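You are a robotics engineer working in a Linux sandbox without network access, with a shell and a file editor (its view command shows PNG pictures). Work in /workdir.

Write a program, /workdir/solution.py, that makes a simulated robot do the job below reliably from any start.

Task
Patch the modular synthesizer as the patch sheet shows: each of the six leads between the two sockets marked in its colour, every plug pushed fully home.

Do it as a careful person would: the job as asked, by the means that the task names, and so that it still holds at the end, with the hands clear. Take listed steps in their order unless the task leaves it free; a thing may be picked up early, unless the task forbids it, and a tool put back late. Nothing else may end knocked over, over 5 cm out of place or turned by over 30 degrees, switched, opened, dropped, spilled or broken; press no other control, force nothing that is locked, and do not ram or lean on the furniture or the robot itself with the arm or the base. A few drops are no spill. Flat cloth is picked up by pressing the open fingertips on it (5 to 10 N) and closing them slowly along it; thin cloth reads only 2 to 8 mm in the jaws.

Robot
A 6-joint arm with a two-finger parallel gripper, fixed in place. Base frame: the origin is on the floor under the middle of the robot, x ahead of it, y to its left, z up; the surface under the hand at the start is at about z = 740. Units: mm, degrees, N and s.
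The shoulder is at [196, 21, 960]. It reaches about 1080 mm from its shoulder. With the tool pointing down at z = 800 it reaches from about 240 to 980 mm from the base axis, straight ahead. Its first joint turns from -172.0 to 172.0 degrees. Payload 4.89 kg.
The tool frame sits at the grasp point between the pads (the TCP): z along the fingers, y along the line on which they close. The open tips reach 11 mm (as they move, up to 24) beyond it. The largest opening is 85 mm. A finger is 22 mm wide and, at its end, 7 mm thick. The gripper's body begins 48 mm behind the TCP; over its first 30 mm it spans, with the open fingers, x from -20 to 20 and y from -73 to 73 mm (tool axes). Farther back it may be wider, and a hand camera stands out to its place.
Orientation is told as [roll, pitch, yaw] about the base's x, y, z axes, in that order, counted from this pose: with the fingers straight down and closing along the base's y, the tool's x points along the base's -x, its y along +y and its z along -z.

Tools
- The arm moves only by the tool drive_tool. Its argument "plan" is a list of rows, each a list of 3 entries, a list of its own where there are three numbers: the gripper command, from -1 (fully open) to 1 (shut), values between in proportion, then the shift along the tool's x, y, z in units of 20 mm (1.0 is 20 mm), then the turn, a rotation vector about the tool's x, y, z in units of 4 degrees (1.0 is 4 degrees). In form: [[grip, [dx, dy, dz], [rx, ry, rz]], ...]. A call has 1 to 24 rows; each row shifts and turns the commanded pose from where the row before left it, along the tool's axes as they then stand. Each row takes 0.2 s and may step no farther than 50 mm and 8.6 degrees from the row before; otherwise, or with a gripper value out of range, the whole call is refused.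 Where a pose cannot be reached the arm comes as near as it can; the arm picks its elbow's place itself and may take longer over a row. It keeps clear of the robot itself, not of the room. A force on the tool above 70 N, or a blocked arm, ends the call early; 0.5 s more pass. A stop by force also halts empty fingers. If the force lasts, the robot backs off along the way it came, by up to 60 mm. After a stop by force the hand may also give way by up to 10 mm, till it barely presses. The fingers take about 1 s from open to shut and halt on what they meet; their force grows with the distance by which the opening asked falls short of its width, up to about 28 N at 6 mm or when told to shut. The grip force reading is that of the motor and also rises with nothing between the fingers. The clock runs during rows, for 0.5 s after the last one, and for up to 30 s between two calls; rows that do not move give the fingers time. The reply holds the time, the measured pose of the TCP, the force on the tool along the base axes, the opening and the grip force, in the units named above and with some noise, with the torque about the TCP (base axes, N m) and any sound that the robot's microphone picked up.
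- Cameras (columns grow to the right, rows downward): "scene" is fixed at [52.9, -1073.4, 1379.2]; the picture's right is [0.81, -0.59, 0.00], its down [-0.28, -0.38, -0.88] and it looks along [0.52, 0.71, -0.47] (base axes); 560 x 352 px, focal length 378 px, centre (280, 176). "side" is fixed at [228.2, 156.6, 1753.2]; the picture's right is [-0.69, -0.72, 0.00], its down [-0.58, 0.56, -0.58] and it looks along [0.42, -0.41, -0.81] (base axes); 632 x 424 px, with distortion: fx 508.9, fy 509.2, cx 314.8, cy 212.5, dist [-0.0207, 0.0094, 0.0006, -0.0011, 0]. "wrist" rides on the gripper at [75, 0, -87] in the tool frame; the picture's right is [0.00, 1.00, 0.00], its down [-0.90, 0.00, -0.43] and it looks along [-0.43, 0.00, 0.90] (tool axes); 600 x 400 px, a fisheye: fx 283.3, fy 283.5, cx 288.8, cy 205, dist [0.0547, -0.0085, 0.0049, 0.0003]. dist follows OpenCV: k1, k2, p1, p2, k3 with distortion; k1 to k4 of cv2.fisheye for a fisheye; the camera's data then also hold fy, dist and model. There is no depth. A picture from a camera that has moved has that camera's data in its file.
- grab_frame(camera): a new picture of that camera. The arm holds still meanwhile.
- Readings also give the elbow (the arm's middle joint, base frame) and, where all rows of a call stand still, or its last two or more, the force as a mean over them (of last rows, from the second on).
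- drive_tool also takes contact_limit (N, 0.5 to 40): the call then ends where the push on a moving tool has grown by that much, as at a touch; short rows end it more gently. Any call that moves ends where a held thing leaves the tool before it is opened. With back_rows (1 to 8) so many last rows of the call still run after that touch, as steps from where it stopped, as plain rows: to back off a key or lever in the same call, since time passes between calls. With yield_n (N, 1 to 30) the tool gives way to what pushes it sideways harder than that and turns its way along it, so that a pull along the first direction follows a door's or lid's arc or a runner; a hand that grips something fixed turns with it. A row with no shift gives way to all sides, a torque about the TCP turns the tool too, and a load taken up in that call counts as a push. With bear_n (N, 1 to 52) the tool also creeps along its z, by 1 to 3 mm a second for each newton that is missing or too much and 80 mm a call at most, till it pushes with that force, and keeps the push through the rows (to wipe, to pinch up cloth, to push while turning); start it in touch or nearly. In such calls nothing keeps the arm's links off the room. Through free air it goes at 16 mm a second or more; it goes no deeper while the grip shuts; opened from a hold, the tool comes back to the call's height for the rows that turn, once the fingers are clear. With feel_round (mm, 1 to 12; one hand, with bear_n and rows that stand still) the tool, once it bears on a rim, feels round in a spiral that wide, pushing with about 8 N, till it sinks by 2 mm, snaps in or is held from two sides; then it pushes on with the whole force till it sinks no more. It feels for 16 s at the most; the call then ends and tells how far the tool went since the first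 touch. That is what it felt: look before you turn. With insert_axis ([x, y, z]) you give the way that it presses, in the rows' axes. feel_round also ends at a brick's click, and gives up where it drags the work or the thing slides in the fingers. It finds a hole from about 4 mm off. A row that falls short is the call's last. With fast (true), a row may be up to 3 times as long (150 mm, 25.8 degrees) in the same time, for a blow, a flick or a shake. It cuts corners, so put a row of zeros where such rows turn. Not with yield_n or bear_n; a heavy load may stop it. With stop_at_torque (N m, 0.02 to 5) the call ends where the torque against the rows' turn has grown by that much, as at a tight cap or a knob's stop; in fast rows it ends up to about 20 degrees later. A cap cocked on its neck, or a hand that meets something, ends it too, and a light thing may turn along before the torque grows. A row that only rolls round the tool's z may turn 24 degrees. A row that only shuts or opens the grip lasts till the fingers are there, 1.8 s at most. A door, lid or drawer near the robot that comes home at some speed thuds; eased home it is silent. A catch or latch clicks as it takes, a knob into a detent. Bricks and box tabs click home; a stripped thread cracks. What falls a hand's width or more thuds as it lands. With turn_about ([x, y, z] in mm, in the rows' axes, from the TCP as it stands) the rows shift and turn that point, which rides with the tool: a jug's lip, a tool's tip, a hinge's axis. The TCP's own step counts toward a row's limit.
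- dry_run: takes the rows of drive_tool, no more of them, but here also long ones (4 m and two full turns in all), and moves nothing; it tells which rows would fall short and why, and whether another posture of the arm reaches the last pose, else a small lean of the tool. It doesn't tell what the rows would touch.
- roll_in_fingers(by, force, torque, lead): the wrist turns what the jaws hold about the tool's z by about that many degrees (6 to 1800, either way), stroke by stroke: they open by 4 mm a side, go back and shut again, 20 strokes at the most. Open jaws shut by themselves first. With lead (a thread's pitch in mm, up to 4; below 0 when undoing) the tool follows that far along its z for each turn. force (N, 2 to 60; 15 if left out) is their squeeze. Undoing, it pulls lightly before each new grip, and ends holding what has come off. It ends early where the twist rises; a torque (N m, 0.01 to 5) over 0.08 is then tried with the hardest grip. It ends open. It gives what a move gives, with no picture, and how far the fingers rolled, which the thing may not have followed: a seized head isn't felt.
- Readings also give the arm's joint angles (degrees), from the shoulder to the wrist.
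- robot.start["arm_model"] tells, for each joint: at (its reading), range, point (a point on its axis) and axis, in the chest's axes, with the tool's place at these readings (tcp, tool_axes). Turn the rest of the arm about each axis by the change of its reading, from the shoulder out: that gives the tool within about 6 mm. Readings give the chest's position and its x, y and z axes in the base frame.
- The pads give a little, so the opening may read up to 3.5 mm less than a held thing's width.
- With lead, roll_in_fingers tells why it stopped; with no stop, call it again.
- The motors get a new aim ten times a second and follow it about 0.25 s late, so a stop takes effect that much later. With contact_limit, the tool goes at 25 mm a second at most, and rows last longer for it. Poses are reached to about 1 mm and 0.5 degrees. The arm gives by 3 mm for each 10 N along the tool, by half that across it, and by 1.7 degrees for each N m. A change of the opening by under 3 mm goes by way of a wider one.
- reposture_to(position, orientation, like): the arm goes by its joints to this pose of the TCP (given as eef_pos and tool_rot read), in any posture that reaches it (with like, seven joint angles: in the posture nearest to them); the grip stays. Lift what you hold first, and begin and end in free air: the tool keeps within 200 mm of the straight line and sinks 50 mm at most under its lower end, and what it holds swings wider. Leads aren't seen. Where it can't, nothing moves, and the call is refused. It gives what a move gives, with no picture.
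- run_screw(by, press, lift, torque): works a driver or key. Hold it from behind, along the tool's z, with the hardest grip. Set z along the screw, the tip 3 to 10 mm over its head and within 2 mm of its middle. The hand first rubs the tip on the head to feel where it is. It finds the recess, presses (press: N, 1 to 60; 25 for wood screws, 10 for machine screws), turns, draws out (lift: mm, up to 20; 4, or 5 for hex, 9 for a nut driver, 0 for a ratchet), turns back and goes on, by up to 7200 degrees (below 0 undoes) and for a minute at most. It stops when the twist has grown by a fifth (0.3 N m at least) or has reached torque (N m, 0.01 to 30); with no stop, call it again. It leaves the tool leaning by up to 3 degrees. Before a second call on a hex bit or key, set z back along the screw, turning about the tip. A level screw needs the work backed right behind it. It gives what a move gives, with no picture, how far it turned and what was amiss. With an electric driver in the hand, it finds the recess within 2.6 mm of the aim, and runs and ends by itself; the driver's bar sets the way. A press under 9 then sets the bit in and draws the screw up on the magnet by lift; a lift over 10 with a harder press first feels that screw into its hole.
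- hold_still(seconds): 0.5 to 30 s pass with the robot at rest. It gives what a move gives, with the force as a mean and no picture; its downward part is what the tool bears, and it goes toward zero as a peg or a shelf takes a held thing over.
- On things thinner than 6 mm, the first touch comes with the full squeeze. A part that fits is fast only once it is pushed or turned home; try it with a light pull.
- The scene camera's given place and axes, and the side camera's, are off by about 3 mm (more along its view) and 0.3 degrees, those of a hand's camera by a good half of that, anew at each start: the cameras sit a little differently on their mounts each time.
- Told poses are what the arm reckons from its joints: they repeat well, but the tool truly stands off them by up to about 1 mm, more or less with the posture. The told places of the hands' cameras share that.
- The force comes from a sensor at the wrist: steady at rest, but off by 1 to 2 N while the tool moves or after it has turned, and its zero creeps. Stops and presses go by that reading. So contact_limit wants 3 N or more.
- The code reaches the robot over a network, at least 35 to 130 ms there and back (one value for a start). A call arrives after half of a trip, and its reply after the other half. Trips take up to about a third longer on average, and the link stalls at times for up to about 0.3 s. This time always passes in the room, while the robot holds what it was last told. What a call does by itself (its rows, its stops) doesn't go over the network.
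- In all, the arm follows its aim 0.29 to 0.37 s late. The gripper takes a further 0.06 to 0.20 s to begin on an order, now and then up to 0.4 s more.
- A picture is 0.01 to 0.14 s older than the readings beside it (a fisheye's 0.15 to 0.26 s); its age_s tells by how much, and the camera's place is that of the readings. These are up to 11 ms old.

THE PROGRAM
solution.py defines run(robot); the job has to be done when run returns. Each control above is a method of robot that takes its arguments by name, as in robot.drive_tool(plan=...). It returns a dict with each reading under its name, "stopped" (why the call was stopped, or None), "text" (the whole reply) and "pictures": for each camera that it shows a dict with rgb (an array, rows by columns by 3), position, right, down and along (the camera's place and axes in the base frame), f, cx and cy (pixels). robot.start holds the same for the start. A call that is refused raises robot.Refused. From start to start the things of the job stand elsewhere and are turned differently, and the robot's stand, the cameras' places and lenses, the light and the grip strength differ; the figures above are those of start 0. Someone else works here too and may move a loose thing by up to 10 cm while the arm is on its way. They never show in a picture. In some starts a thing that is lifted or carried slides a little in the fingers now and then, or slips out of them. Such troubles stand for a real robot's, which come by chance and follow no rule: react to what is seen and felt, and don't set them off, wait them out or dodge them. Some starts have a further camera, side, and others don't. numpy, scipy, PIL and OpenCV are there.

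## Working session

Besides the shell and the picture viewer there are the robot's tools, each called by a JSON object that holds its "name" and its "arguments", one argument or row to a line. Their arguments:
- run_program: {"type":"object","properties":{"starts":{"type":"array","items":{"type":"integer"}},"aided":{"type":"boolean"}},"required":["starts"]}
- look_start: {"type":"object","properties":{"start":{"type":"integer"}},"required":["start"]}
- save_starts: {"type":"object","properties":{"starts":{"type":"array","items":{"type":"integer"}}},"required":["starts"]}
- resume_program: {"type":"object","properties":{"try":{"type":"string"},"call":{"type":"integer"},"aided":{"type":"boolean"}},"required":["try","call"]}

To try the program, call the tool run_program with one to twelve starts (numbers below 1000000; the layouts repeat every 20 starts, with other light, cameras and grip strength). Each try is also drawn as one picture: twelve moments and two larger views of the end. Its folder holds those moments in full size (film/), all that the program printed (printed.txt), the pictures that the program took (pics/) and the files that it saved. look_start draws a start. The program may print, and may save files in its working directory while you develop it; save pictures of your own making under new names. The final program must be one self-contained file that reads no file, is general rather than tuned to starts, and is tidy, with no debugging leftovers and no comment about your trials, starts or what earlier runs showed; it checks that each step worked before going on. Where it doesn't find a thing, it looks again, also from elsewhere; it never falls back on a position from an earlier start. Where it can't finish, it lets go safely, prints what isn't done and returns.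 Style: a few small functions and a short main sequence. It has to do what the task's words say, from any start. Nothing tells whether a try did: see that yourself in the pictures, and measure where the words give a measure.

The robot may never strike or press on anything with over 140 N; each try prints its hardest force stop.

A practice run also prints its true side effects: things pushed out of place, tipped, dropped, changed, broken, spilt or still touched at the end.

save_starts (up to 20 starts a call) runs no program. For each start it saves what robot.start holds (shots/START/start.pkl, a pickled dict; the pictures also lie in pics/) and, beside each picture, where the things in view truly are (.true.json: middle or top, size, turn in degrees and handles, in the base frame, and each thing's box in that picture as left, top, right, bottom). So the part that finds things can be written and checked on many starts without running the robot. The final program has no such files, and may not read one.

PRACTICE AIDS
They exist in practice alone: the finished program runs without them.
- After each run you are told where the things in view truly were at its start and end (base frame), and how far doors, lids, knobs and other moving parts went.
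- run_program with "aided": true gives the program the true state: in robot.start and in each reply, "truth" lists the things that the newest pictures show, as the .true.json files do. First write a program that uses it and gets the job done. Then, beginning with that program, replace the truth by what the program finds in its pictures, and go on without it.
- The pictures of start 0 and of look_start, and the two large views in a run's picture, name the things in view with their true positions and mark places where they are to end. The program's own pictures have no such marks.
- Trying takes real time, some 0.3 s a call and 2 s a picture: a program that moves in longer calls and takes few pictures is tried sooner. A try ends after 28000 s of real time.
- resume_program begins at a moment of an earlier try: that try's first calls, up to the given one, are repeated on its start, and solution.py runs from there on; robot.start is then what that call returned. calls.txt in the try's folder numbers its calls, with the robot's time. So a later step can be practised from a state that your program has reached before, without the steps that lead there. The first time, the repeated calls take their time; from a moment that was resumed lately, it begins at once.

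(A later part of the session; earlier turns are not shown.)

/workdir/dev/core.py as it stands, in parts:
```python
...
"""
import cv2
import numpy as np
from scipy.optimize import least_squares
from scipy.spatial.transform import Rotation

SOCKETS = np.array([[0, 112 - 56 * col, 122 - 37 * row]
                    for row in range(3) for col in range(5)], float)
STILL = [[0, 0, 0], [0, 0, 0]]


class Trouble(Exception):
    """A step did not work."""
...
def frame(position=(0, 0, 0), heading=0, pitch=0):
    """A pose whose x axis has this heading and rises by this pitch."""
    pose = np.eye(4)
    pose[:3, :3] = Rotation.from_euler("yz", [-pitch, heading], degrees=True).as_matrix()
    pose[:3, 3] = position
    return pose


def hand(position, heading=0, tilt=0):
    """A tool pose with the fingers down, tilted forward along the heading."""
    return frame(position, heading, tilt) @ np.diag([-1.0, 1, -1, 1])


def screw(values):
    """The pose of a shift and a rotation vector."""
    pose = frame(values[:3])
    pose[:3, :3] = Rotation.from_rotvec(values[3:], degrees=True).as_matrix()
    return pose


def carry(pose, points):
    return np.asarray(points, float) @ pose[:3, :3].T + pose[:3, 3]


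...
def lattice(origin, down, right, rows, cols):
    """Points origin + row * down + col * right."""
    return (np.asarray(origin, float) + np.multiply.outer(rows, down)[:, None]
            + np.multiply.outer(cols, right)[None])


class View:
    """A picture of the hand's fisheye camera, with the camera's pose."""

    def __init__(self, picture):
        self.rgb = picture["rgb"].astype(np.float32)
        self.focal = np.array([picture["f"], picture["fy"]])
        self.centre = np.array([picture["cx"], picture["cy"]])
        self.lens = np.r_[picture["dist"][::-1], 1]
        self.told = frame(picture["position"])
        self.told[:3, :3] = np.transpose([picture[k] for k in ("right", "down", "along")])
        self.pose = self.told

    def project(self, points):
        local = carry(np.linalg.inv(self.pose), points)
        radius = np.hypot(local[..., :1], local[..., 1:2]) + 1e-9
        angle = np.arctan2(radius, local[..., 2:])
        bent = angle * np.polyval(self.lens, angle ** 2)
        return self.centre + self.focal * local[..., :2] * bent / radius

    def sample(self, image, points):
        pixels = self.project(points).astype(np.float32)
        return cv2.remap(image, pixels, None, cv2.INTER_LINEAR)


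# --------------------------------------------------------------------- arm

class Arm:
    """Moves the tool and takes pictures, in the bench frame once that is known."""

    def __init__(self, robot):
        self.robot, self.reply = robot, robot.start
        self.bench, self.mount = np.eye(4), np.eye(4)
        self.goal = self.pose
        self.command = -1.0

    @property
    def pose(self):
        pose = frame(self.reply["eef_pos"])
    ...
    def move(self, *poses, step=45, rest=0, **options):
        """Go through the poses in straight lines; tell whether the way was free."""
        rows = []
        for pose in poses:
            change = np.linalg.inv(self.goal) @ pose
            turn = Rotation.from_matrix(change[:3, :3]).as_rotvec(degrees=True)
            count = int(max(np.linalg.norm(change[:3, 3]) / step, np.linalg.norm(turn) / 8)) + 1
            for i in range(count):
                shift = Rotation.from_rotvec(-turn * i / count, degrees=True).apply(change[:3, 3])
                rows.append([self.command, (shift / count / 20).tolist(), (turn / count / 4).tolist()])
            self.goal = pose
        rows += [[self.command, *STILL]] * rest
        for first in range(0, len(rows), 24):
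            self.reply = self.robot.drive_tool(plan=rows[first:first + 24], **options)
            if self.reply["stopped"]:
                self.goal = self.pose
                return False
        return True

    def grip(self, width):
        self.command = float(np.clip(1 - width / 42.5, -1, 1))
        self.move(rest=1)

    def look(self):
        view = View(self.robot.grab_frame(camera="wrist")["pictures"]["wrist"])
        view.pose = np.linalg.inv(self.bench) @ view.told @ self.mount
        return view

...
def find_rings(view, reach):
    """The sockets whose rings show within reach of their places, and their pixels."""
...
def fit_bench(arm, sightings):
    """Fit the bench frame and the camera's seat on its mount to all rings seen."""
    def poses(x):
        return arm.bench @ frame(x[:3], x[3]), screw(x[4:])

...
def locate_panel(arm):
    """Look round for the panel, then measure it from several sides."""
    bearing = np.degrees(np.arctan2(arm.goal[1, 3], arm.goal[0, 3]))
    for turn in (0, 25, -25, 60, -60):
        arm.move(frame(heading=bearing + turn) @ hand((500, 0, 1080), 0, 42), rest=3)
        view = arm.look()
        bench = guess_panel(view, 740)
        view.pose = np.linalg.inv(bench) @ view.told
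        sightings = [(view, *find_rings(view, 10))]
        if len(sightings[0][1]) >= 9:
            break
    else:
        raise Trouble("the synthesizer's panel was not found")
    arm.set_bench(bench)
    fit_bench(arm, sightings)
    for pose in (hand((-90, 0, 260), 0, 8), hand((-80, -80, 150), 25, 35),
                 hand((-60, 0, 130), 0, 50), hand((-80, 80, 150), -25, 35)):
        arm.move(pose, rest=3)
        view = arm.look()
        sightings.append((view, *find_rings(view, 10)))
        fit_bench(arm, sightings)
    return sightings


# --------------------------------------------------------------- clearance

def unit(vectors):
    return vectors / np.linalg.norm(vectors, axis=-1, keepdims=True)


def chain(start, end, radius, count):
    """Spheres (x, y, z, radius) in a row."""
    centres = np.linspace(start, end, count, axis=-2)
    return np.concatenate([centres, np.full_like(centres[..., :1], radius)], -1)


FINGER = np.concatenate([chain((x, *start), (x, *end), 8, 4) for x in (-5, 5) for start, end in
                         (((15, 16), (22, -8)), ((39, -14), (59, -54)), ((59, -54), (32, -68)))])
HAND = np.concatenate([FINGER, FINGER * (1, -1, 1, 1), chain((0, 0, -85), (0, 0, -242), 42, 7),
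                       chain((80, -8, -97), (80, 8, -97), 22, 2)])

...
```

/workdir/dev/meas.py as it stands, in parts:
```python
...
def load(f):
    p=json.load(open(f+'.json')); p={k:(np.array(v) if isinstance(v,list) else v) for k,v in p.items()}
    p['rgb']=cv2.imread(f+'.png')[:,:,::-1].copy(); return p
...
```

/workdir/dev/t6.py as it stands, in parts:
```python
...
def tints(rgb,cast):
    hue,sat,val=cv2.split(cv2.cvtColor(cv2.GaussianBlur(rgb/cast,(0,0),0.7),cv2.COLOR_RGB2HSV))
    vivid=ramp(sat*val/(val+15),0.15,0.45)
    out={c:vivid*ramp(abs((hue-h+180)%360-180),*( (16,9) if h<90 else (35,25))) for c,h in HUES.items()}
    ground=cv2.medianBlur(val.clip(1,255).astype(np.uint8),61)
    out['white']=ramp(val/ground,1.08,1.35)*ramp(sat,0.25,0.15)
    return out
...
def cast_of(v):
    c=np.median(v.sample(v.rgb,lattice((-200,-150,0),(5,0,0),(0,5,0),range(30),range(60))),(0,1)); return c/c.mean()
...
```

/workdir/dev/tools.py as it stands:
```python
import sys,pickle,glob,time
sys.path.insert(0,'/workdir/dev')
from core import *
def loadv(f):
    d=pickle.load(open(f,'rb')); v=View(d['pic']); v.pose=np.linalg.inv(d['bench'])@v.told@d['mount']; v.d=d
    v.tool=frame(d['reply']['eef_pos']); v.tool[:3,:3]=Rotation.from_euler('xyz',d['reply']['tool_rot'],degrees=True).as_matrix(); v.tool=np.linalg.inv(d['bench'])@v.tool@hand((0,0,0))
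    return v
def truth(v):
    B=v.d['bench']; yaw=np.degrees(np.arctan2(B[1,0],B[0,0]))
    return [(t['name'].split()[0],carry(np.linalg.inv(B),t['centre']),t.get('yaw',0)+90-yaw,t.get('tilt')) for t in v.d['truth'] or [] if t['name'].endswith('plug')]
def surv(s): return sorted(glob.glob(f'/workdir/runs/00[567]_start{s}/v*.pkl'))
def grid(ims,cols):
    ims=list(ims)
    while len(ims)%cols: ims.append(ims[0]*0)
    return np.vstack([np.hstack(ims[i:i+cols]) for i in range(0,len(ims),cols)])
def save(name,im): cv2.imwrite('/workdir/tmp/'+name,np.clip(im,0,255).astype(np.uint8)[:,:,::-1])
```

View /workdir/tmp/a.png

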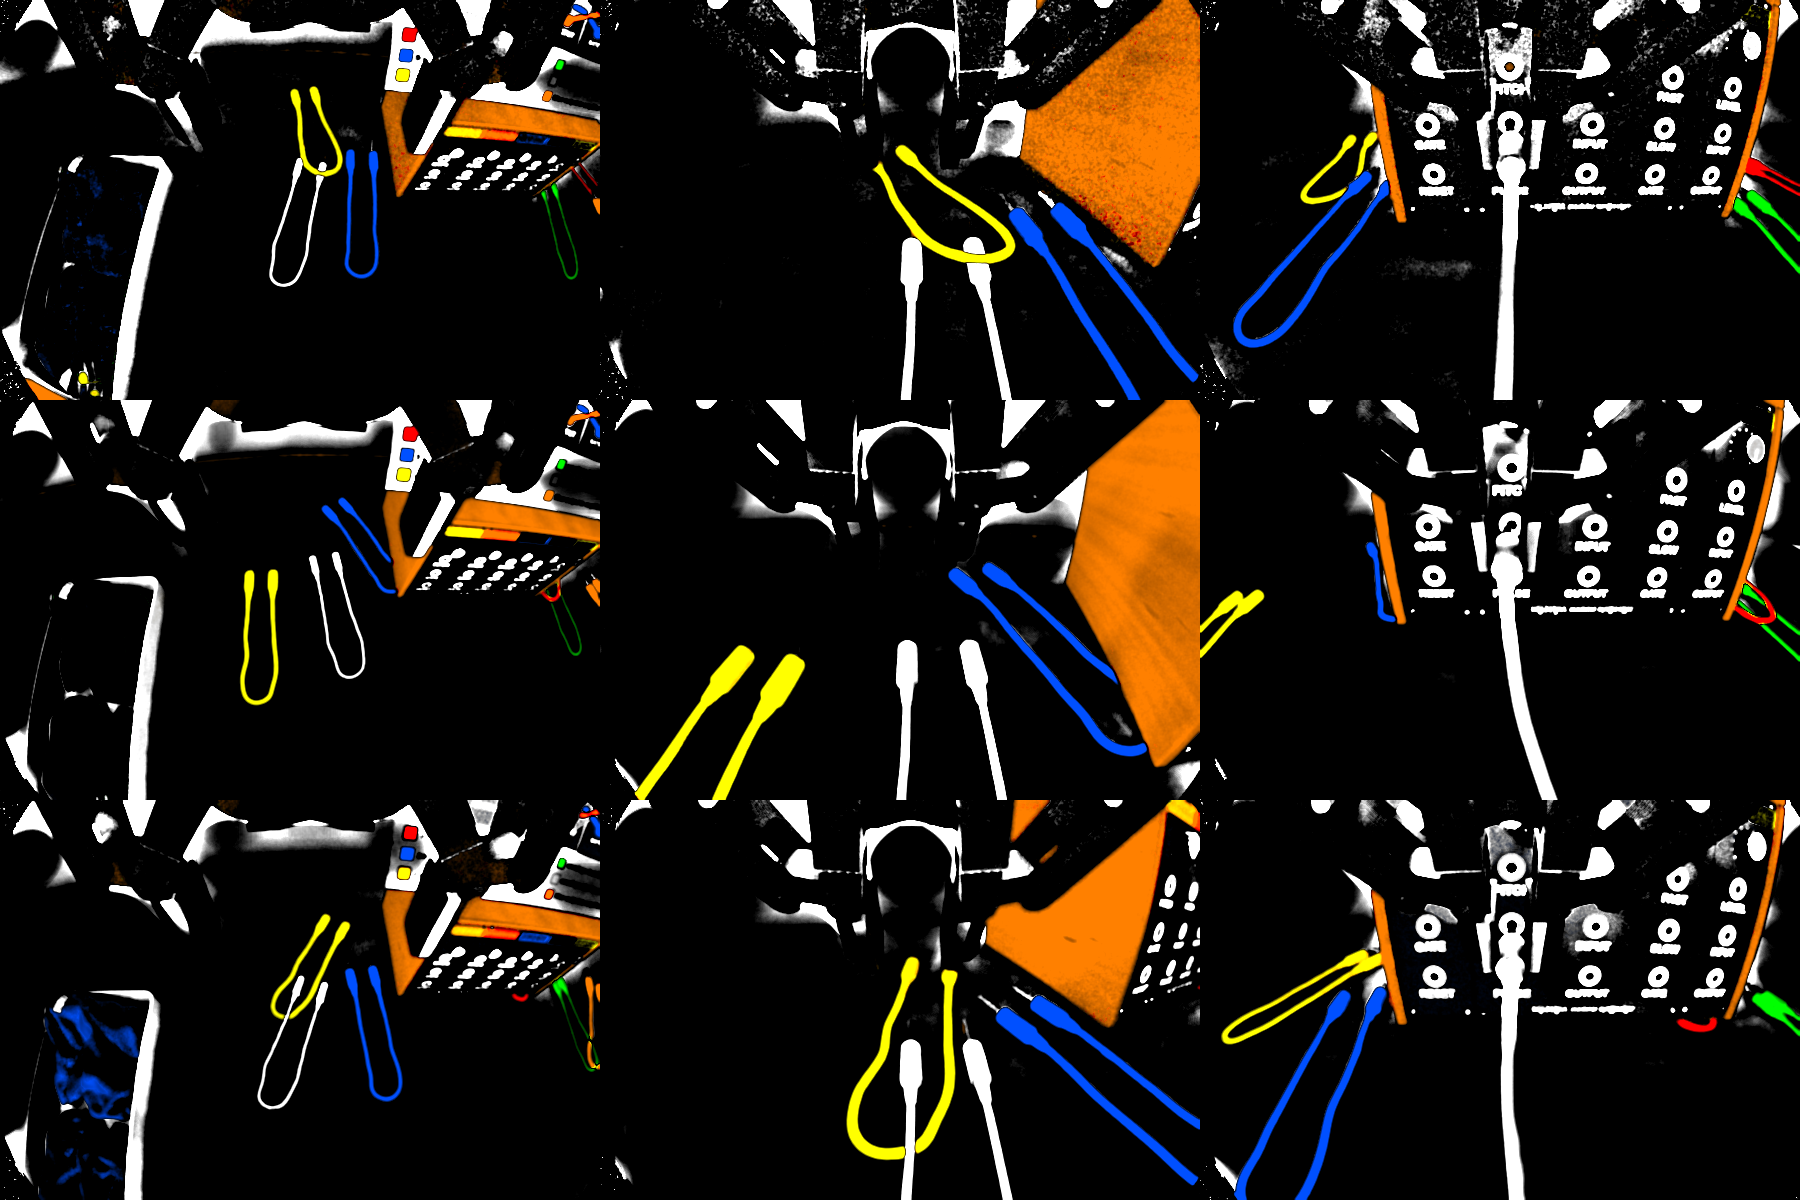

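```bash
cd /workdir && cat > dev/t7.py <<'EOF'
from t6 import *
from scipy.spatial import ConvexHull
def rim(x,r): a=np.linspace(0,2*np.pi,24,endpoint=False); return np.c_[0*a+x,r*np.cos(a),r*np.sin(a)]
PARTS=[np.r_[rim(0,6.5),rim(-32,6.5)],np.r_[rim(-32,4.5),rim(-46,2.7)],np.r_[rim(0,3.2),rim(27,3.2),rim(30,1)]]
HELD=np.linalg.inv(hand((-29.8,0,20.5),0,35))
ims=[];ims2=[]
fs=[sorted(glob.glob(f'runs/008_start{s}/v*.pkl'))[-1] for s in (0,8,17)]+[sorted(glob.glob(f'runs/008_start{s}/v*.pkl'))[-10] for s in (0,8,17)]
for f in fs:
    v=loadv(f); P=v.tool@HELD; c=v.project(carry(P,(-16,0,0))).round().astype(int)
    im=cv2.resize(v.rgb[c[1]-45:c[1]+45,c[0]-25:c[0]+25],None,fx=6,fy=6,interpolation=cv2.INTER_CUBIC).clip(0,255).astype(np.uint8); ims.append(im[::-1,::-1].copy())
    for p in PARTS:
        q=(v.project(carry(P,p))-c+(25,45)+.5)*6-.5; cv2.polylines(im,[cv2.convexHull(q.round().astype(np.int32))],True,(255,0,0))
    ims2.append(im[::-1,::-1])
save('a.png',grid(ims+ims2,6))
EOF
python3 dev/t7.py
```

```text
(no output)
```

View /workdir/tmp/a.png

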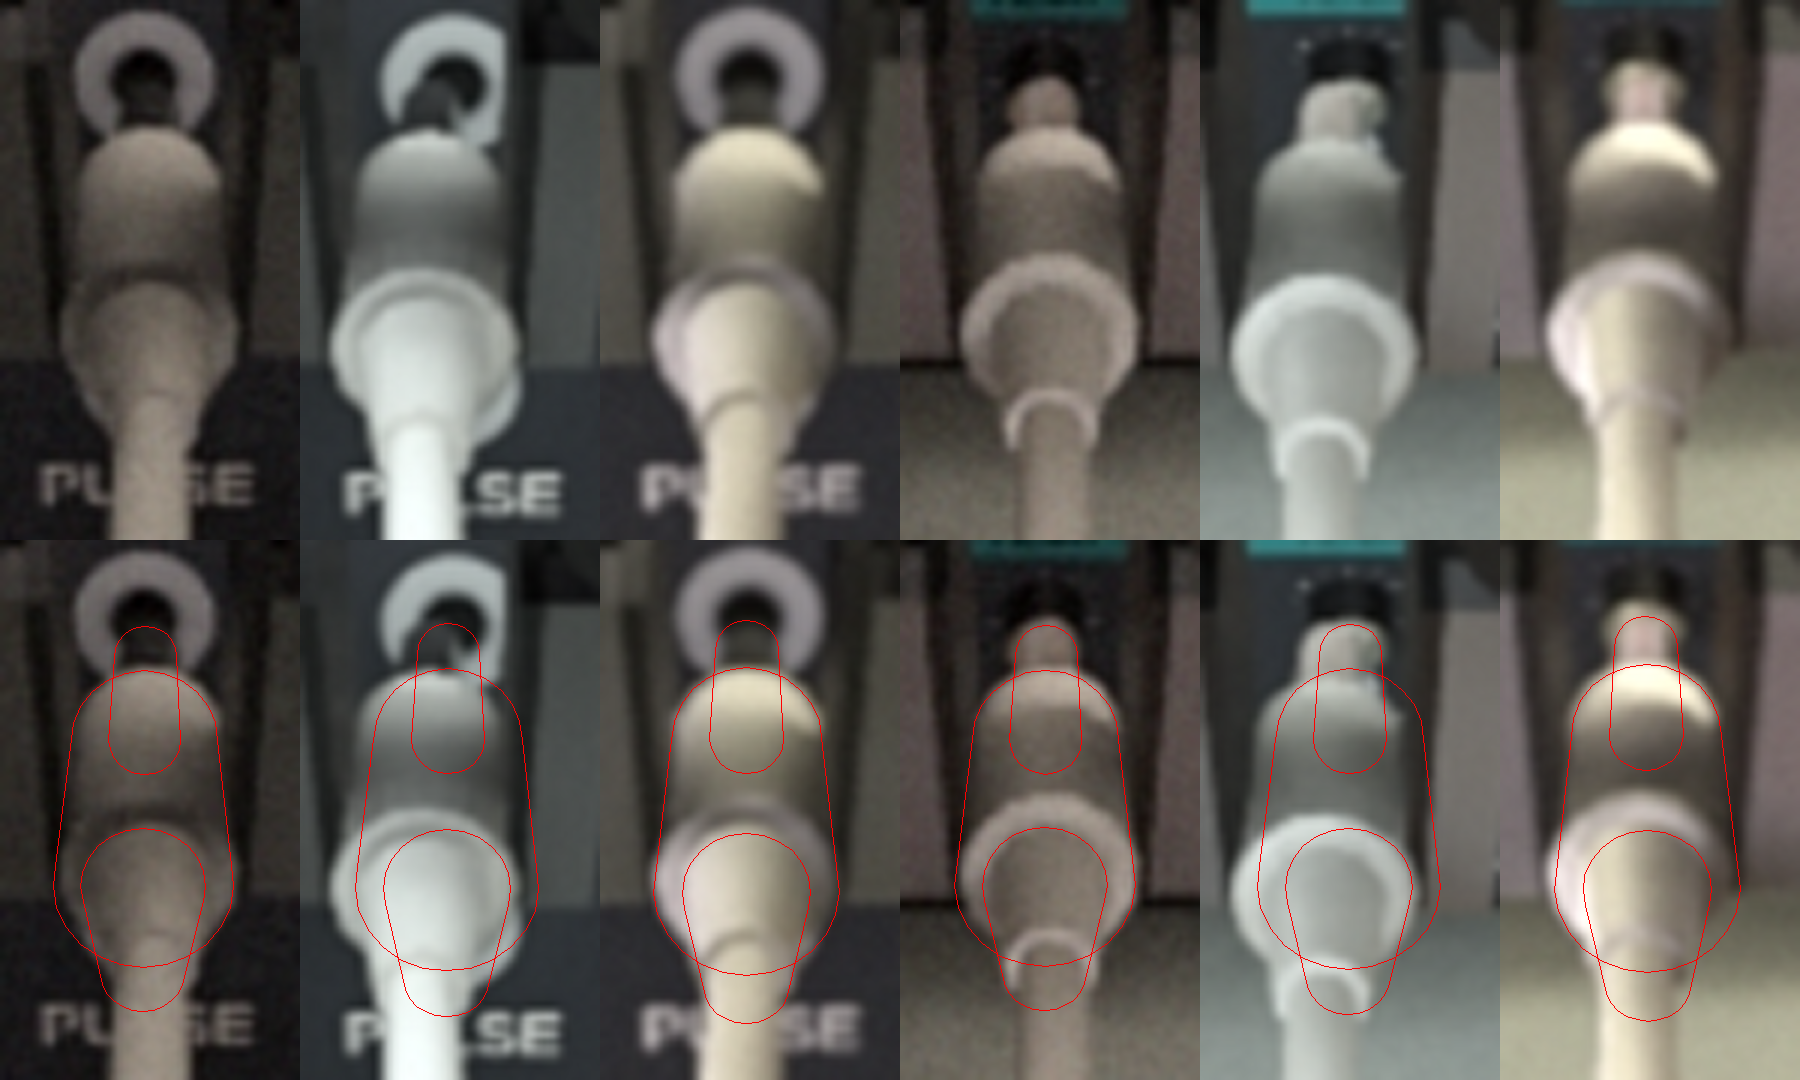

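```bash
cd /workdir && cat > dev/t8.py <<'EOF'
# triangulate sheet marks
from t6 import *
def disc(v,t,p):
    e=cv2.erode(t,np.ones((5,5))); q=v.project(p); yy,xx=np.mgrid[:400,:600]
    for r in (14,8,8):
        w=(e>0.5)*(np.hypot(xx-q[0],yy-q[1])<r)
        if not w.any(): return None
        q=np.array([(w*xx).sum(),(w*yy).sum()])/w.sum()
    return q
M=dict(red=[(0,0),(1,0)],green=[(2,0),(3,0)],yellow=[(1,1),(2,1)],blue=[(0,1),(3,2)],orange=[(2,2),(4,1)])
def P(x,c,r): return carry(frame((x[0],0,x[1]),0,x[2]),(-(r-1)*x[3],-(c-2)*x[4],0))
x0=np.array([108.6,346,62,43,64])
for s in (0,8,17):
    f=sorted(glob.glob(f'runs/008_start{s}/v*.pkl')); V=[loadv(x) for x in f if 'fy' in (p:=pickle.load(open(x,'rb'))['pic']) and len(p['dist'])==4]
    c=cast_of(loadv(surv(s)[-2])); obs=[]
    for v in (V[7],loadv(surv(s)[-3])):
        T=tints(v.rgb,c)
        for col in M:
            for cr in M[col]:
                q=disc(v,T[col],P(x0,*cr))
                if q is not None: obs.append((v,cr,q))
    r=least_squares(lambda x:np.concatenate([v.project(P(x,*cr))-q for v,cr,q in obs]),x0,loss='cauchy'); print(len(obs),r.x.round(1),np.median(abs(r.fun)).round(2))
EOF
python3 dev/t8.py
```

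```text
15 [119.3 343.   65.8  43.2  65.7] 0.71
16 [107.3 346.9  68.   41.7  63.4] 0.64
14 [ 84.5 355.7  69.7  39.1  59.1] 0.17
```

```bash
cd /workdir && cat >> dev/t8.py <<'EOF'
ims=[]
for s in (0,8,17):
    f=sorted(glob.glob(f'runs/008_start{s}/v*.pkl')); V=[loadv(x) for x in f if 'fy' in (p:=pickle.load(open(x,'rb'))['pic']) and len(p['dist'])==4]
    for v in (V[7],loadv(surv(s)[-3]),V[0]):
        x=[84.5,355.7,69.7,39.1,59.1]
        g=carry(frame((x[0],0,x[1]),0,x[2]),lattice((150,200,0),(-1,0,0),(0,-1,0),np.arange(0,300,.75),np.arange(0,400,.75)))
        im=v.sample(v.rgb,g).astype(np.uint8)
        for r in range(3):
            for c in range(5): cv2.circle(im,(int((200+(c-2)*x[4])/.75),int((150+(r-1)*x[3])/.75)),3,(255,0,255),-1)
        ims.append(im)
save('a.png',grid(ims,3))
EOF
python3 dev/t8.py
```

```text
15 [119.3 343.   65.8  43.2  65.7] 0.71
16 [107.3 346.9  68.   41.7  63.4] 0.64
14 [ 84.5 355.7  69.7  39.1  59.1] 0.17
```

View /workdir/tmp/a.png

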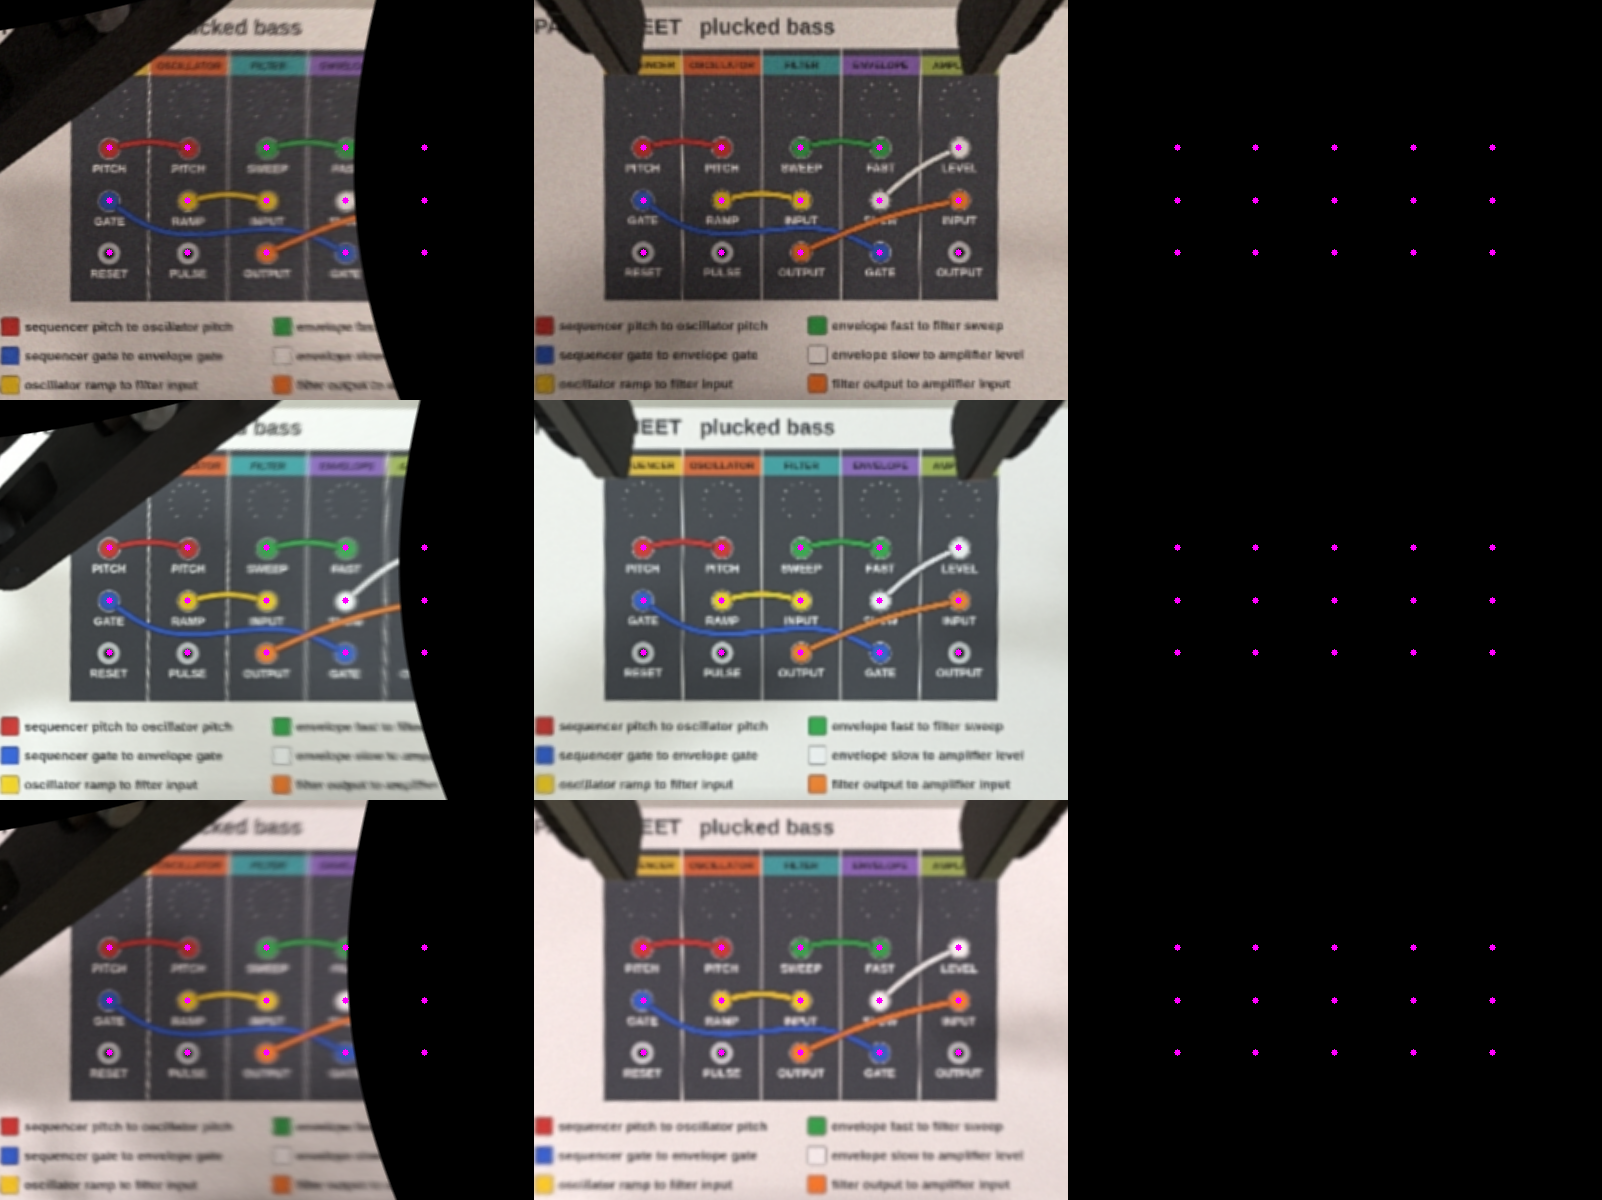

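```bash
cd /workdir && cp dev/core.py dev/core_old.py && python3 - <<'EOF'
src=open('dev/core_old.py').read()
head=src[:src.index('# --------------------------------------------------------------- clearance')]
head=head.replace('''from scipy.optimize import least_squares
''','''from scipy.optimize import differential_evolution, least_squares
from scipy.spatial import ConvexHull
''')
head=head.replace('''STILL = [[0, 0, 0], [0, 0, 0]]
''','''HUES = {"red": (2, 9), "orange": (26, 9), "yellow": (51, 9), "green": (130, 25), "blue": (224, 15)}
''')
head=head.replace('''        rows += [[self.command, *STILL]] * rest''','''        rows += [[self.command, [0, 0, 0], [0, 0, 0]]] * rest''')
head=head.replace('''class View:
    """A picture of the hand's fisheye camera, with the camera's pose."""

    def __init__(self, picture):
        self.rgb = picture["rgb"].astype(np.float32)
''','''def unit(vectors):
    return vectors / np.linalg.norm(vectors, axis=-1, keepdims=True)


def ramp(values, none, full):
    return np.clip((values - none) / (full - none), 0, 1)


class View:
    """A picture of the hand's fisheye camera, with the camera's pose."""

    def __init__(self, picture, cast):
        self.rgb = np.float32(picture["rgb"] / cast)
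''')
head=head.replace('''        return cv2.remap(image, pixels, None, cv2.INTER_LINEAR)
''','''        return cv2.remap(image, pixels, None, cv2.INTER_LINEAR)

    def tints(self, on_dark=False):
        """For each lead's colour, how much each pixel shows it, on the table or on dark ground."""
        rgb = cv2.GaussianBlur(self.rgb, (0, 0), 0.7)
        hue, saturation, value = cv2.split(cv2.cvtColor(rgb, cv2.COLOR_RGB2HSV))
        vivid = ramp(saturation * value / (value + 15), 0.17, 0.5)
        tints = {colour: vivid * ramp(abs((hue - middle + 180) % 360 - 180), width + 7, width)
                 for colour, (middle, width) in HUES.items()}
        if on_dark:
            return {**tints, "white": np.log(rgb.min(2) + 10)}
        level = np.median(value[:len(value) // 2])
        ground = np.where(value > 0.55 * level, value, level).clip(1, 255).astype(np.uint8)
        bright = ramp(value / cv2.medianBlur(ground, 61), 1.08, 1.33)
        return {**tints, "white": bright * ramp(saturation, 0.25, 0.15)}
''')
head=head.replace('''        self.bench, self.mount = np.eye(4), np.eye(4)
        self.goal = self.pose
        self.command = -1.0
''','''        self.bench, self.mount, self.cast = np.eye(4), np.eye(4), np.ones(3)
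        self.goal, self.command, self.heard = self.pose, -1.0, ""
''')
head=head.replace('''            if self.reply["stopped"]:
''','''            self.heard += self.reply["text"].partition("heard")[2]
            if self.reply["stopped"]:
''')
head=head.replace('''        self.move(rest=1)

''','''        self.move(rest=1)
        return self.reply["opening"]

''')
head=head.replace('''["pictures"]["wrist"])''','''["pictures"]["wrist"], self.cast)''')
head=head.replace('''    for pose in (hand((-90, 0, 260), 0, 8), hand((-80, -80, 150), 25, 35),
                 hand((-60, 0, 130), 0, 50), hand((-80, 80, 150), -25, 35)):
        arm.move(pose, rest=3)
        view = arm.look()
        sightings.append((view, *find_rings(view, 10)))
        fit_bench(arm, sightings)
    return sightings
''','''    for pose in (hand((-90, 0, 260), 0, 8), hand((-80, -80, 150), 25, 35),
                 hand((-60, 0, 130), 0, 50), hand((-80, 80, 150), -25, 35)):
        arm.move(pose, rest=3)
        view = arm.look()
        sightings.append((view, *find_rings(view, 10)))
        fit_bench(arm, sightings)
    view = sightings[1][0]
    table = lattice((-160, -150, 0), (5, 0, 0), (0, 5, 0), range(25), range(60))
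    grey = np.median(view.sample(view.rgb, table), (0, 1))
    arm.cast = grey / grey.mean()
''')
tail='''# ------------------------------------------------------------------- sheet

MARKS = carry(frame((84.5, 0, 355.7), 0, -20), 1.056 * (SOCKETS - SOCKETS.mean(0)))


def read_marks(view):
    """The two sockets of each colour whose marks stand out on the sheet."""
    patch = {}
    for colour, tint in view.tints(on_dark=True).items():
        discs = cv2.morphologyEx(tint, cv2.MORPH_OPEN, np.ones((7, 7)))
        scores = view.sample(cv2.dilate(discs, np.ones((5, 5))), MARKS[None])[0]
        first, second, third = np.argsort(-scores)[:3]
        if scores[second] - scores[third] > 0.25:
            patch[colour] = SOCKETS[[first, second]]
    return patch


def read_sheet(arm):
    for x, y in ((-110, 0), (-80, 30), (-80, -30)):
        arm.move(hand((x, y, 470), 0, 50), rest=3)
        patch = read_marks(arm.look())
        if len({tuple(socket) for sockets in patch.values() for socket in sockets}) == 12:
            return patch
    raise Trouble("the patch sheet could not be read")


def working_order(patch):
    """The colours in an order that fills each column from below, as the hand comes from above."""
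    def awkwardness(order):
        sockets = np.concatenate([patch[colour] for colour in order])
        covered = sum(a[1] == b[1] and a[2] > b[2] for a, b in combinations(sockets, 2))
        return covered, [patch[colour][:, 2].sum() for colour in order]

    return min(permutations(sorted(patch)), key=awkwardness)


# ------------------------------------------------------------------- table

SYNTHESIZER = np.array([[(0, -152, 0), (200, 152, 204)], [(-48, -122, 40), (0, 122, 168)],
                        [(28, -210, 200), (190, 210, 350)], [(80, -210, 350), (190, 210, 495)]])
OPEN_GRIPPER = np.array([[(-20, 38, -60), (14, 75, 13)], [(-20, -75, -60), (14, -38, 13)],
                         [(-20, -75, -70), (22, 75, -42)]])
CORNER = -450 - 650j
TABLE = lattice((CORNER.real, CORNER.imag, 5), (1, 0, 0), (0, 1, 0), range(800), range(1300))


class Chart:
    """The table as one view shows it, in cells of 1 mm.  A place on it is x + iy."""

    def __init__(self, view, tool):
        seen = np.ones(view.rgb.shape[:2], np.float32)
        grid = np.array(list(product(np.linspace(0, 1, 5), repeat=3)))
        for pose, boxes in ((np.eye(4), SYNTHESIZER), (tool, OPEN_GRIPPER)):
            for low, high in boxes:
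                pixels = view.project(carry(pose, low + grid * (high - low)))
                cv2.fillConvexPoly(seen, cv2.convexHull(np.int32(pixels.round())), 0)
        tints = view.tints()
        layers = view.sample(np.dstack(list(tints.values())) * seen[..., None], TABLE)
        self.things = layers.sum(2).clip(0, 1)
        bulky = cv2.morphologyEx(np.uint8(self.things > 0.4), cv2.MORPH_OPEN, np.ones((15, 15)))
        _, labels, stats, _ = cv2.connectedComponentsWithStats(bulky)
        free = np.ones_like(bulky)
        for label in 1 + np.flatnonzero(stats[1:, cv2.CC_STAT_AREA] > 3000):
            cv2.fillConvexPoly(free, cv2.convexHull(cv2.findNonZero(np.uint8(labels == label))), 0)
        self.room = cv2.distanceTransform(free, cv2.DIST_L2, 5).clip(0, 1000)
        near = np.linalg.norm(TABLE - view.pose[:3, 3], axis=2) < 640
        self.leads = dict(zip(tints, cv2.split(layers * (free * near)[..., None])))

    @staticmethod
    def at(layer, places):
        cells = np.rint(places - CORNER)
        return layer[cells.real.astype(int).clip(0, layer.shape[0] - 1),
                     cells.imag.astype(int).clip(0, layer.shape[1] - 1)]

    def probe(self, layer, places, ways, ahead, aside):
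        """The layer's mean at these distances ahead of the places and to both sides of them."""
        offsets = np.add.outer(ahead, np.outer(aside, (1j, -1j))).ravel()
        return sum(self.at(layer, places + ways * offset) for offset in offsets) / len(offsets)

    def find(self, colour, pattern, least, spacing):
        """Poses on the table at which the colour shows this pattern, the best first."""
        layer = self.leads[colour]
        places = CORNER + np.argwhere(layer[::2, ::2] > 0.4) @ (2, 2j)
        headings = np.arange(-180, 180, 4)
        ways = np.exp(1j * np.radians(headings))
        scores = sum(weight * self.probe(layer, places[:, None], ways, ahead, aside)
                     for weight, ahead, aside in pattern)
        found = []
        while scores.max(initial=0) > least:
            i, j = np.unravel_index(scores.argmax(), scores.shape)
            found.append(frame((places[i].real, places[i].imag, 0), headings[j]))
            self.scores = getattr(self, "scores", []) + [scores[i, j]]  # DEBUG
            scores[abs(places - places[i]) < spacing] = 0
        return found


# Patterns are (weight, distances ahead, distances aside), from a barrel's middle or a cable.
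PLUG_PATTERN = [(0.65, range(-13, 14, 4), [4.5]), (0.35, range(-42, -17, 4), [0]),
                (-0.3, range(-12, 13, 8), [11]), (-0.3, range(-40, -27, 4), [7]),
                (-0.35, range(22, 35, 4), [0, 4])]
CABLE_PATTERN = [(1, range(-9, 10, 3), [0]), (-1, (-8, 0, 8), [6])]


def rim(x, radius):
    angles = np.linspace(0, 2 * np.pi, 16, endpoint=False)
    return np.c_[np.full(16, x), radius * np.cos(angles), radius * np.sin(angles)]


# A plug's frame sits where the pin leaves the barrel, with x along the pin.
BARREL, SLEEVE = np.r_[rim(0, 6.5), rim(-32, 6.5)], np.r_[rim(-32, 4.6), rim(-46, 3.1)]
GRASP = hand((-29.8, 0, 20.5), 0, 35)


def fit_plug(view, tint, guess, spread):
    """The plug's pose within spread of the guess whose outline shows best, and the contrast there."""
    def pose(x):
        return guess @ frame((-16, 0, 0)) @ screw(x * spread) @ frame((16, 0, 0))

    def outside(x, pixels):
        hulls = [ConvexHull(view.project(carry(pose(x), part))).equations for part in (BARREL, SLEEVE)]
        return np.min([(np.float32(hull) @ pixels).max(0) for hull in hulls], 0)

    def contrast(x):
        distance = outside(x, pixels)
        edge = distance * np.exp(-np.minimum(distance ** 2, 50) / 3)
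        inner, outer = (-edge).clip(1e-9), edge.clip(1e-9)
        return values @ (inner / inner.sum() - outer / outer.sum())

    rows, cols = np.indices(tint.shape).reshape(2, -1)
    pixels = np.float32([cols, rows, np.ones_like(rows)])
    near = outside(np.zeros(6), pixels) < 22
    pixels, values = pixels[:, near], tint.ravel()[near]
    best = differential_evolution(lambda x: 0.05 * x @ x - contrast(x), [(-1, 1)] * 6, x0=np.zeros(6),
                                  popsize=6, maxiter=40, tol=0.001, polish=False, seed=0).x
    return pose(best), contrast(best)


# --------------------------------------------------------------- clearance

def chain(start, end, radius, count):
    """Spheres (x, y, z, radius) in a row."""
    centres = np.linspace(start, end, count, axis=-2)
    return np.concatenate([centres, np.full_like(centres[..., :1], radius)], -1)


FINGER = np.concatenate([chain((x, *start), (x, *end), 8, 4) for x in (-5, 5) for start, end in
                         (((15, 16), (22, -8)), ((39, -14), (59, -54)), ((59, -54), (32, -68)))])
HAND = np.concatenate([FINGER, FINGER * (1, -1, 1, 1), chain((0, 0, -85), (0, 0, -262), 42, 7),
                       chain((80, -8, -97), (80, 8, -97), 22, 2), [(-35, 0, -100, 24)]])


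def arm_spheres(arm, poses):
    """Spheres that cover the hand, wrist and forearm at these tool poses, and which are in reach."""
    joints = np.array(arm.robot.start["arm_model"]["point"]) + arm.robot.start["chest position"]
    shoulder = carry(np.linalg.inv(arm.bench), joints[0])
    along = poses[:, :3, 2]
    wrist = poses[:, :3, 3] - 242 * along
    x, y, _ = (wrist - shoulder).T
    swing = np.arctan2(y, x) - np.arcsin(134 / np.maximum(np.hypot(x, y), 134))
    left = np.stack([-np.sin(swing), np.cos(swing), 0 * swing], 1)
    out = unit(np.cross(along, left))
    knee = wrist - 100 * out
    end = knee - 127 * left
    span = np.linalg.norm(end - shoulder, axis=1, keepdims=True)
    back = unit(shoulder - end)
    bend = np.arccos(np.clip((392 ** 2 + span ** 2 - 425 ** 2) / (2 * 392 * span), -1, 1))
    elbow = end + 392 * (back * np.cos(bend) + np.cross(left, back) * np.sin(bend))
    gripper = np.tile(HAND, (len(poses), 1, 1))
    gripper[..., :3] = np.einsum("nij,sj->nsi", poses[:, :3, :3], HAND[:, :3]) + poses[:, None, :3, 3]
    spheres = np.concatenate([gripper, chain(wrist, knee - 15 * out, 44, 5),
                              chain(knee, end - 35 * left, 44, 6), chain(end, elbow, 44, 10)], 1)
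    unwound = (poses[:, :3, 0] * out).sum(1) < 0.95
    return spheres, (np.hypot(x, y) > 260) & (span[:, 0] < 805) & unwound


def clearance(arm, chart, poses):
    """The arm's least distance from the synthesizer and bulky things; none if out of reach."""
    spheres, reachable = arm_spheres(arm, np.array(poses))
    centres, radii = spheres[..., :3], spheres[..., 3]
    gaps = [np.linalg.norm(centres - centres.clip(low, high), axis=-1) for low, high in SYNTHESIZER]
    gaps.append(np.hypot(chart.at(chart.room, centres @ (1, 1j, 0)), (centres[..., 2] - 120).clip(0)))
    return (np.min(gaps, 0) - radii).min() if reachable.all() else -np.inf
'''
head=head.replace('import cv2\n','from itertools import combinations, permutations, product\n\nimport cv2\n',1)
open('dev/core.py','w').write(head+tail)
t=open('dev/tools.py').read()
t=t.replace("def loadv(f):","def loadv(f,cast=None):").replace("v=View(d['pic'])","v=View(d['pic'],d.get('cast',1) if cast is None else cast)")
t+='''
def cast_s(s):
    v=loadv(surv(s)[-8]); g=np.median(v.sample(v.rgb,lattice((-160,-150,0),(5,0,0),(0,5,0),range(25),range(60))),(0,1)); return g/g.mean()
PAL=dict(red=(255,0,0),orange=(255,128,0),yellow=(255,255,0),green=(0,255,0),blue=(0,80,255),white=(255,255,255))
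def show(t): return sum(t[c][...,None]*np.float32(PAL[c]) for c in t)
def head_of(P): return np.degrees(np.arctan2(P[1,0],P[0,0]))
class FakeArm:
    def __init__(s,layout,v):
        s.robot=s; s.start=pickle.load(open(f'/workdir/shots/{layout%20}/start.pkl','rb')); s.bench=v.d['bench']; s.goal=s.pose=v.tool
'''
open('dev/tools.py','w').write(t)
EOF
cat > dev/t9.py <<'EOF'
from tools import *
ims=[]
for s in range(20):
    f=surv(s); c=cast_s(s); t0=time.time()
    p=read_marks(loadv(f[-3],c)); o=working_order(p)
    if s==0: print({k:v[:,1:].tolist() for k,v in p.items()},o); p0=p
    assert all(sorted(p[k].tolist())==sorted(p0[k].tolist()) for k in p0)
    out=[]; im=0
    for k,cols in ((-4,'blue white yellow'),(-1,'green red orange')):
        v=loadv(f[k],c); ch=Chart(v,v.tool); T=truth(v)
        im=np.maximum(im,(show(ch.leads)+(ch.room==0)[...,None]*np.float32([90,0,90] if k==-1 else [0,90,90]))*(TABLE[...,1:2]*(1 if k==-4 else -1)>-100))
        for col in cols.split():
            ch.scores=[]; F=ch.find(col,PLUG_PATTERN,0.45,20); r=[]
            for P,sc in zip(F[:3],ch.scores):
                e=min([(np.linalg.norm(carry(P,(8,0,0))[:2]-t[1][:2]),(head_of(P)-t[2]+180)%360-180) for t in T if t[0]==col],default=(99,0))
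                r.append(f'{sc:.2f}'+('' if e[0]<3.5 and abs(e[1])<5 else 'x' if e[0]>12 else f'({e[0]:.0f},{e[1]:.0f})'))
            out.append(col[0]+' '+' '.join(r))
    print(s,' | '.join(out),f'{time.time()-t0:.1f}s')
    ims.append(cv2.resize(im[::-1,::-1],None,fx=.36,fy=.36,interpolation=cv2.INTER_AREA))
save('a.png',grid(ims,4))
EOF
python3 dev/t9.py
```

```text
{'red': [[112.0, 122.0], [56.0, 122.0]], 'orange': [[0.0, 48.0], [-112.0, 85.0]], 'yellow': [[56.0, 85.0], [0.0, 85.0]], 'green': [[0.0, 122.0], [-56.0, 122.0]], 'blue': [[112.0, 85.0], [-56.0, 48.0]], 'white': [[-56.0, 85.0], [-112.0, 122.0]]} ('blue', 'orange', 'yellow', 'white', 'green', 'red')
0 b 0.99 0.99(4,-0) 0.64x | w 0.97 0.77(5,-0) 0.75x | y 0.78x 0.71x 0.65x | g 0.88(5,-2) 0.88(5,-2) 0.60x | r 0.97(5,1) 0.97(4,-3) 0.62x | o 1.00x 0.98x 0.63x 1.3s
1 b 0.98(4,-1) 0.98 0.62x | w 0.63x 0.55x 0.54x | y 0.99 0.98 0.68x | g 0.86 0.85 0.60x | r 0.95(5,-0) 0.94(8,-0) 0.62x | o 0.98(5,2) 0.97x 0.63x 1.1s
2 b 0.99(4,1) 0.98 0.64x | w 1.00(6,-1) 0.99(4,-1) 0.81x | y 0.96(5,-3) 0.95(5,1) 0.65x | g 0.79(7,-2) 0.72 0.57x | r 0.99 0.98 0.61x | o 0.95x 0.87x 0.70x 1.2s
3 b 0.98(4,-3) 0.98(4,-3) 0.63x | w 1.00(6,1) 1.00(4,1) 0.88x | y 1.00 0.99 0.64x | g 0.92(5,1) 0.86(4,-3) 0.60x | r 0.96 0.96(7,2) 0.65x | o 0.98x 0.98x 0.65x 1.3s
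4 b 0.97(5,-1) 0.96(8,-1) 0.64x | w 1.00 1.00(4,0) 0.74x | y 0.98(6,0) 0.96(8,0) 0.62x | g 0.84 0.84(4,0) 0.57x | r 0.97(5,0) 0.96(6,0) 0.64x | o 0.99x 0.98x 0.63x 1.3s
5 b 0.99(4,-179) 0.95(6,-179) 0.72x | w 0.84(8,1) 0.77x 0.73(8,2) | y 0.99 0.97(4,0) 0.65x | g 0.91(6,3) 0.89(4,3) 0.59x | r 0.95(5,-1) 0.94(8,-1) 0.65x | o 0.98x 0.98x 0.62x 1.3s
6 b 0.99 0.98 0.63x | w 0.99(5,1) 0.99(5,0) 0.81x | y 0.94(6,-177) 0.93(1,179) 0.75x | g 0.87(6,-1) 0.85(8,1) 0.61x | r 0.99(6,-2) 0.98 0.63x | o 0.99x 0.99x 0.63x 1.2s
7 b 0.99 0.99 0.64x | w 1.00(5,-1) 0.99(5,-1) 0.80x | y 0.97(6,-2) 0.97(6,-2) 0.64x | g 0.90 0.90(5,2) 0.59x | r 0.97(8,0) 0.97(5,0) 0.60x | o 0.97(6,-2) 0.94(6,-2) 0.66x 0.9s
8 b 0.96(5,-0) 0.94(4,-0) 0.63x | w 0.99 0.99 0.80x | y 0.99(4,1) 0.98(6,1) 0.65x | g 0.84(7,-0) 0.68(4,-0) 0.66x | r 0.96(5,-1) 0.94(5,-1) 0.66x | o 0.99x 0.98x 0.64x 1.1s
9 b 0.98 0.98(4,2) 0.65x | w 1.00(4,4) 0.99(5,0) 0.77x | y 0.98(5,0) 0.97 0.65x | g 0.89(4,3) 0.85(4,3) 0.62x | r 0.97(4,0) 0.95(6,2) 0.64x | o 0.98 0.97(6,-1) 0.63x 1.0s
10 b 0.99 0.98(4,2) 0.64x | w 1.00(5,0) 0.95(5,0) 0.83x | y 0.96 0.94 0.63x | g 0.77 0.69(7,-1) 0.61x | r 0.95 0.89(6,-2) 0.61x | o 0.97 0.85x 0.65x 0.9s
11 b 1.00(4,-0) 0.98 0.64x | w 1.00(7,-0) 0.99(4,-0) 0.70x | y 0.98(4,2) 0.94 0.73x | g 0.88(4,3) 0.84(6,-0) 0.62x | r 0.99(4,1) 0.98(6,1) 0.64x | o 0.99(5,1) 0.97(7,1) 0.65x 0.9s
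12 b 1.00 1.00 0.65x | w 0.97 0.95 0.89x | y 0.94 0.92 0.59x | g 0.87 0.86(4,0) 0.59x | r 0.96 0.96 0.62x | o 0.96x 0.95x 0.65x 0.9s
13 b 0.98 0.98 0.63x | w 1.00(6,-3) 0.99(5,0) 0.76x | y 0.99 0.98(4,0) 0.63x | g 0.90 0.86(5,-1) 0.57x | r 0.98(5,-1) 0.96(5,-1) 0.62x | o 0.95x 0.92x 0.63x 1.0s
14 b 1.00 1.00 0.61x | w 0.99 0.99 0.81x | y 0.95(5,-0) 0.94(5,-0) 0.65x | g 0.89 0.89 0.58x | r 1.00 0.98(5,3) 0.65x | o 1.00x 0.99x 0.65x 1.1s
15 b 1.00(4,1) 0.99 0.63x | w 1.00(4,-2) 0.97 0.68x | y 0.92(4,-1) 0.89(5,-1) 0.65x | g 0.91(4,2) 0.90(4,2) 0.59x | r 1.00(5,1) 1.00(6,1) 0.64x | o 0.98x 0.97x 0.66x 0.9s
16 b 0.99(4,-0) 0.99(4,-0) 0.65x | w 1.00(5,2) 0.99(6,2) 0.88x | y 0.94 0.92(4,-1) 0.65x | g 0.85 0.81 0.58x | r 0.96(4,-0) 0.94(6,-0) 0.65x | o 1.00 0.99 0.65x 1.0s
17 b 0.98 0.97(5,0) 0.64x | w 0.99 0.98(4,2) 0.84x | y 0.95(6,2) 0.93(5,2) 0.66x | g 0.82 0.82(6,1) 0.61x | r 0.94(4,1) 0.92 0.61x | o 0.98x 0.97x 0.64x 0.9s
18 b 0.98(5,-2) 0.97(5,2) 0.65x | w 0.98(7,3) 0.97 0.66x | y 0.96(6,0) 0.93(4,2) 0.64x | g 0.83 0.83 0.57x | r 0.97(4,-2) 0.97(4,-2) 0.62x | o 0.98(5,0) 0.97(7,0) 0.64x 1.0s
19 b 0.99 0.99 0.64x | w 1.00 0.98 0.90x | y 0.99 0.97(4,1) 0.63x | g 0.94 0.93(4,-2) 0.60x | r 0.98(4,2) 0.97 0.62x | o 0.99x 0.98x 0.62x 1.1s
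```

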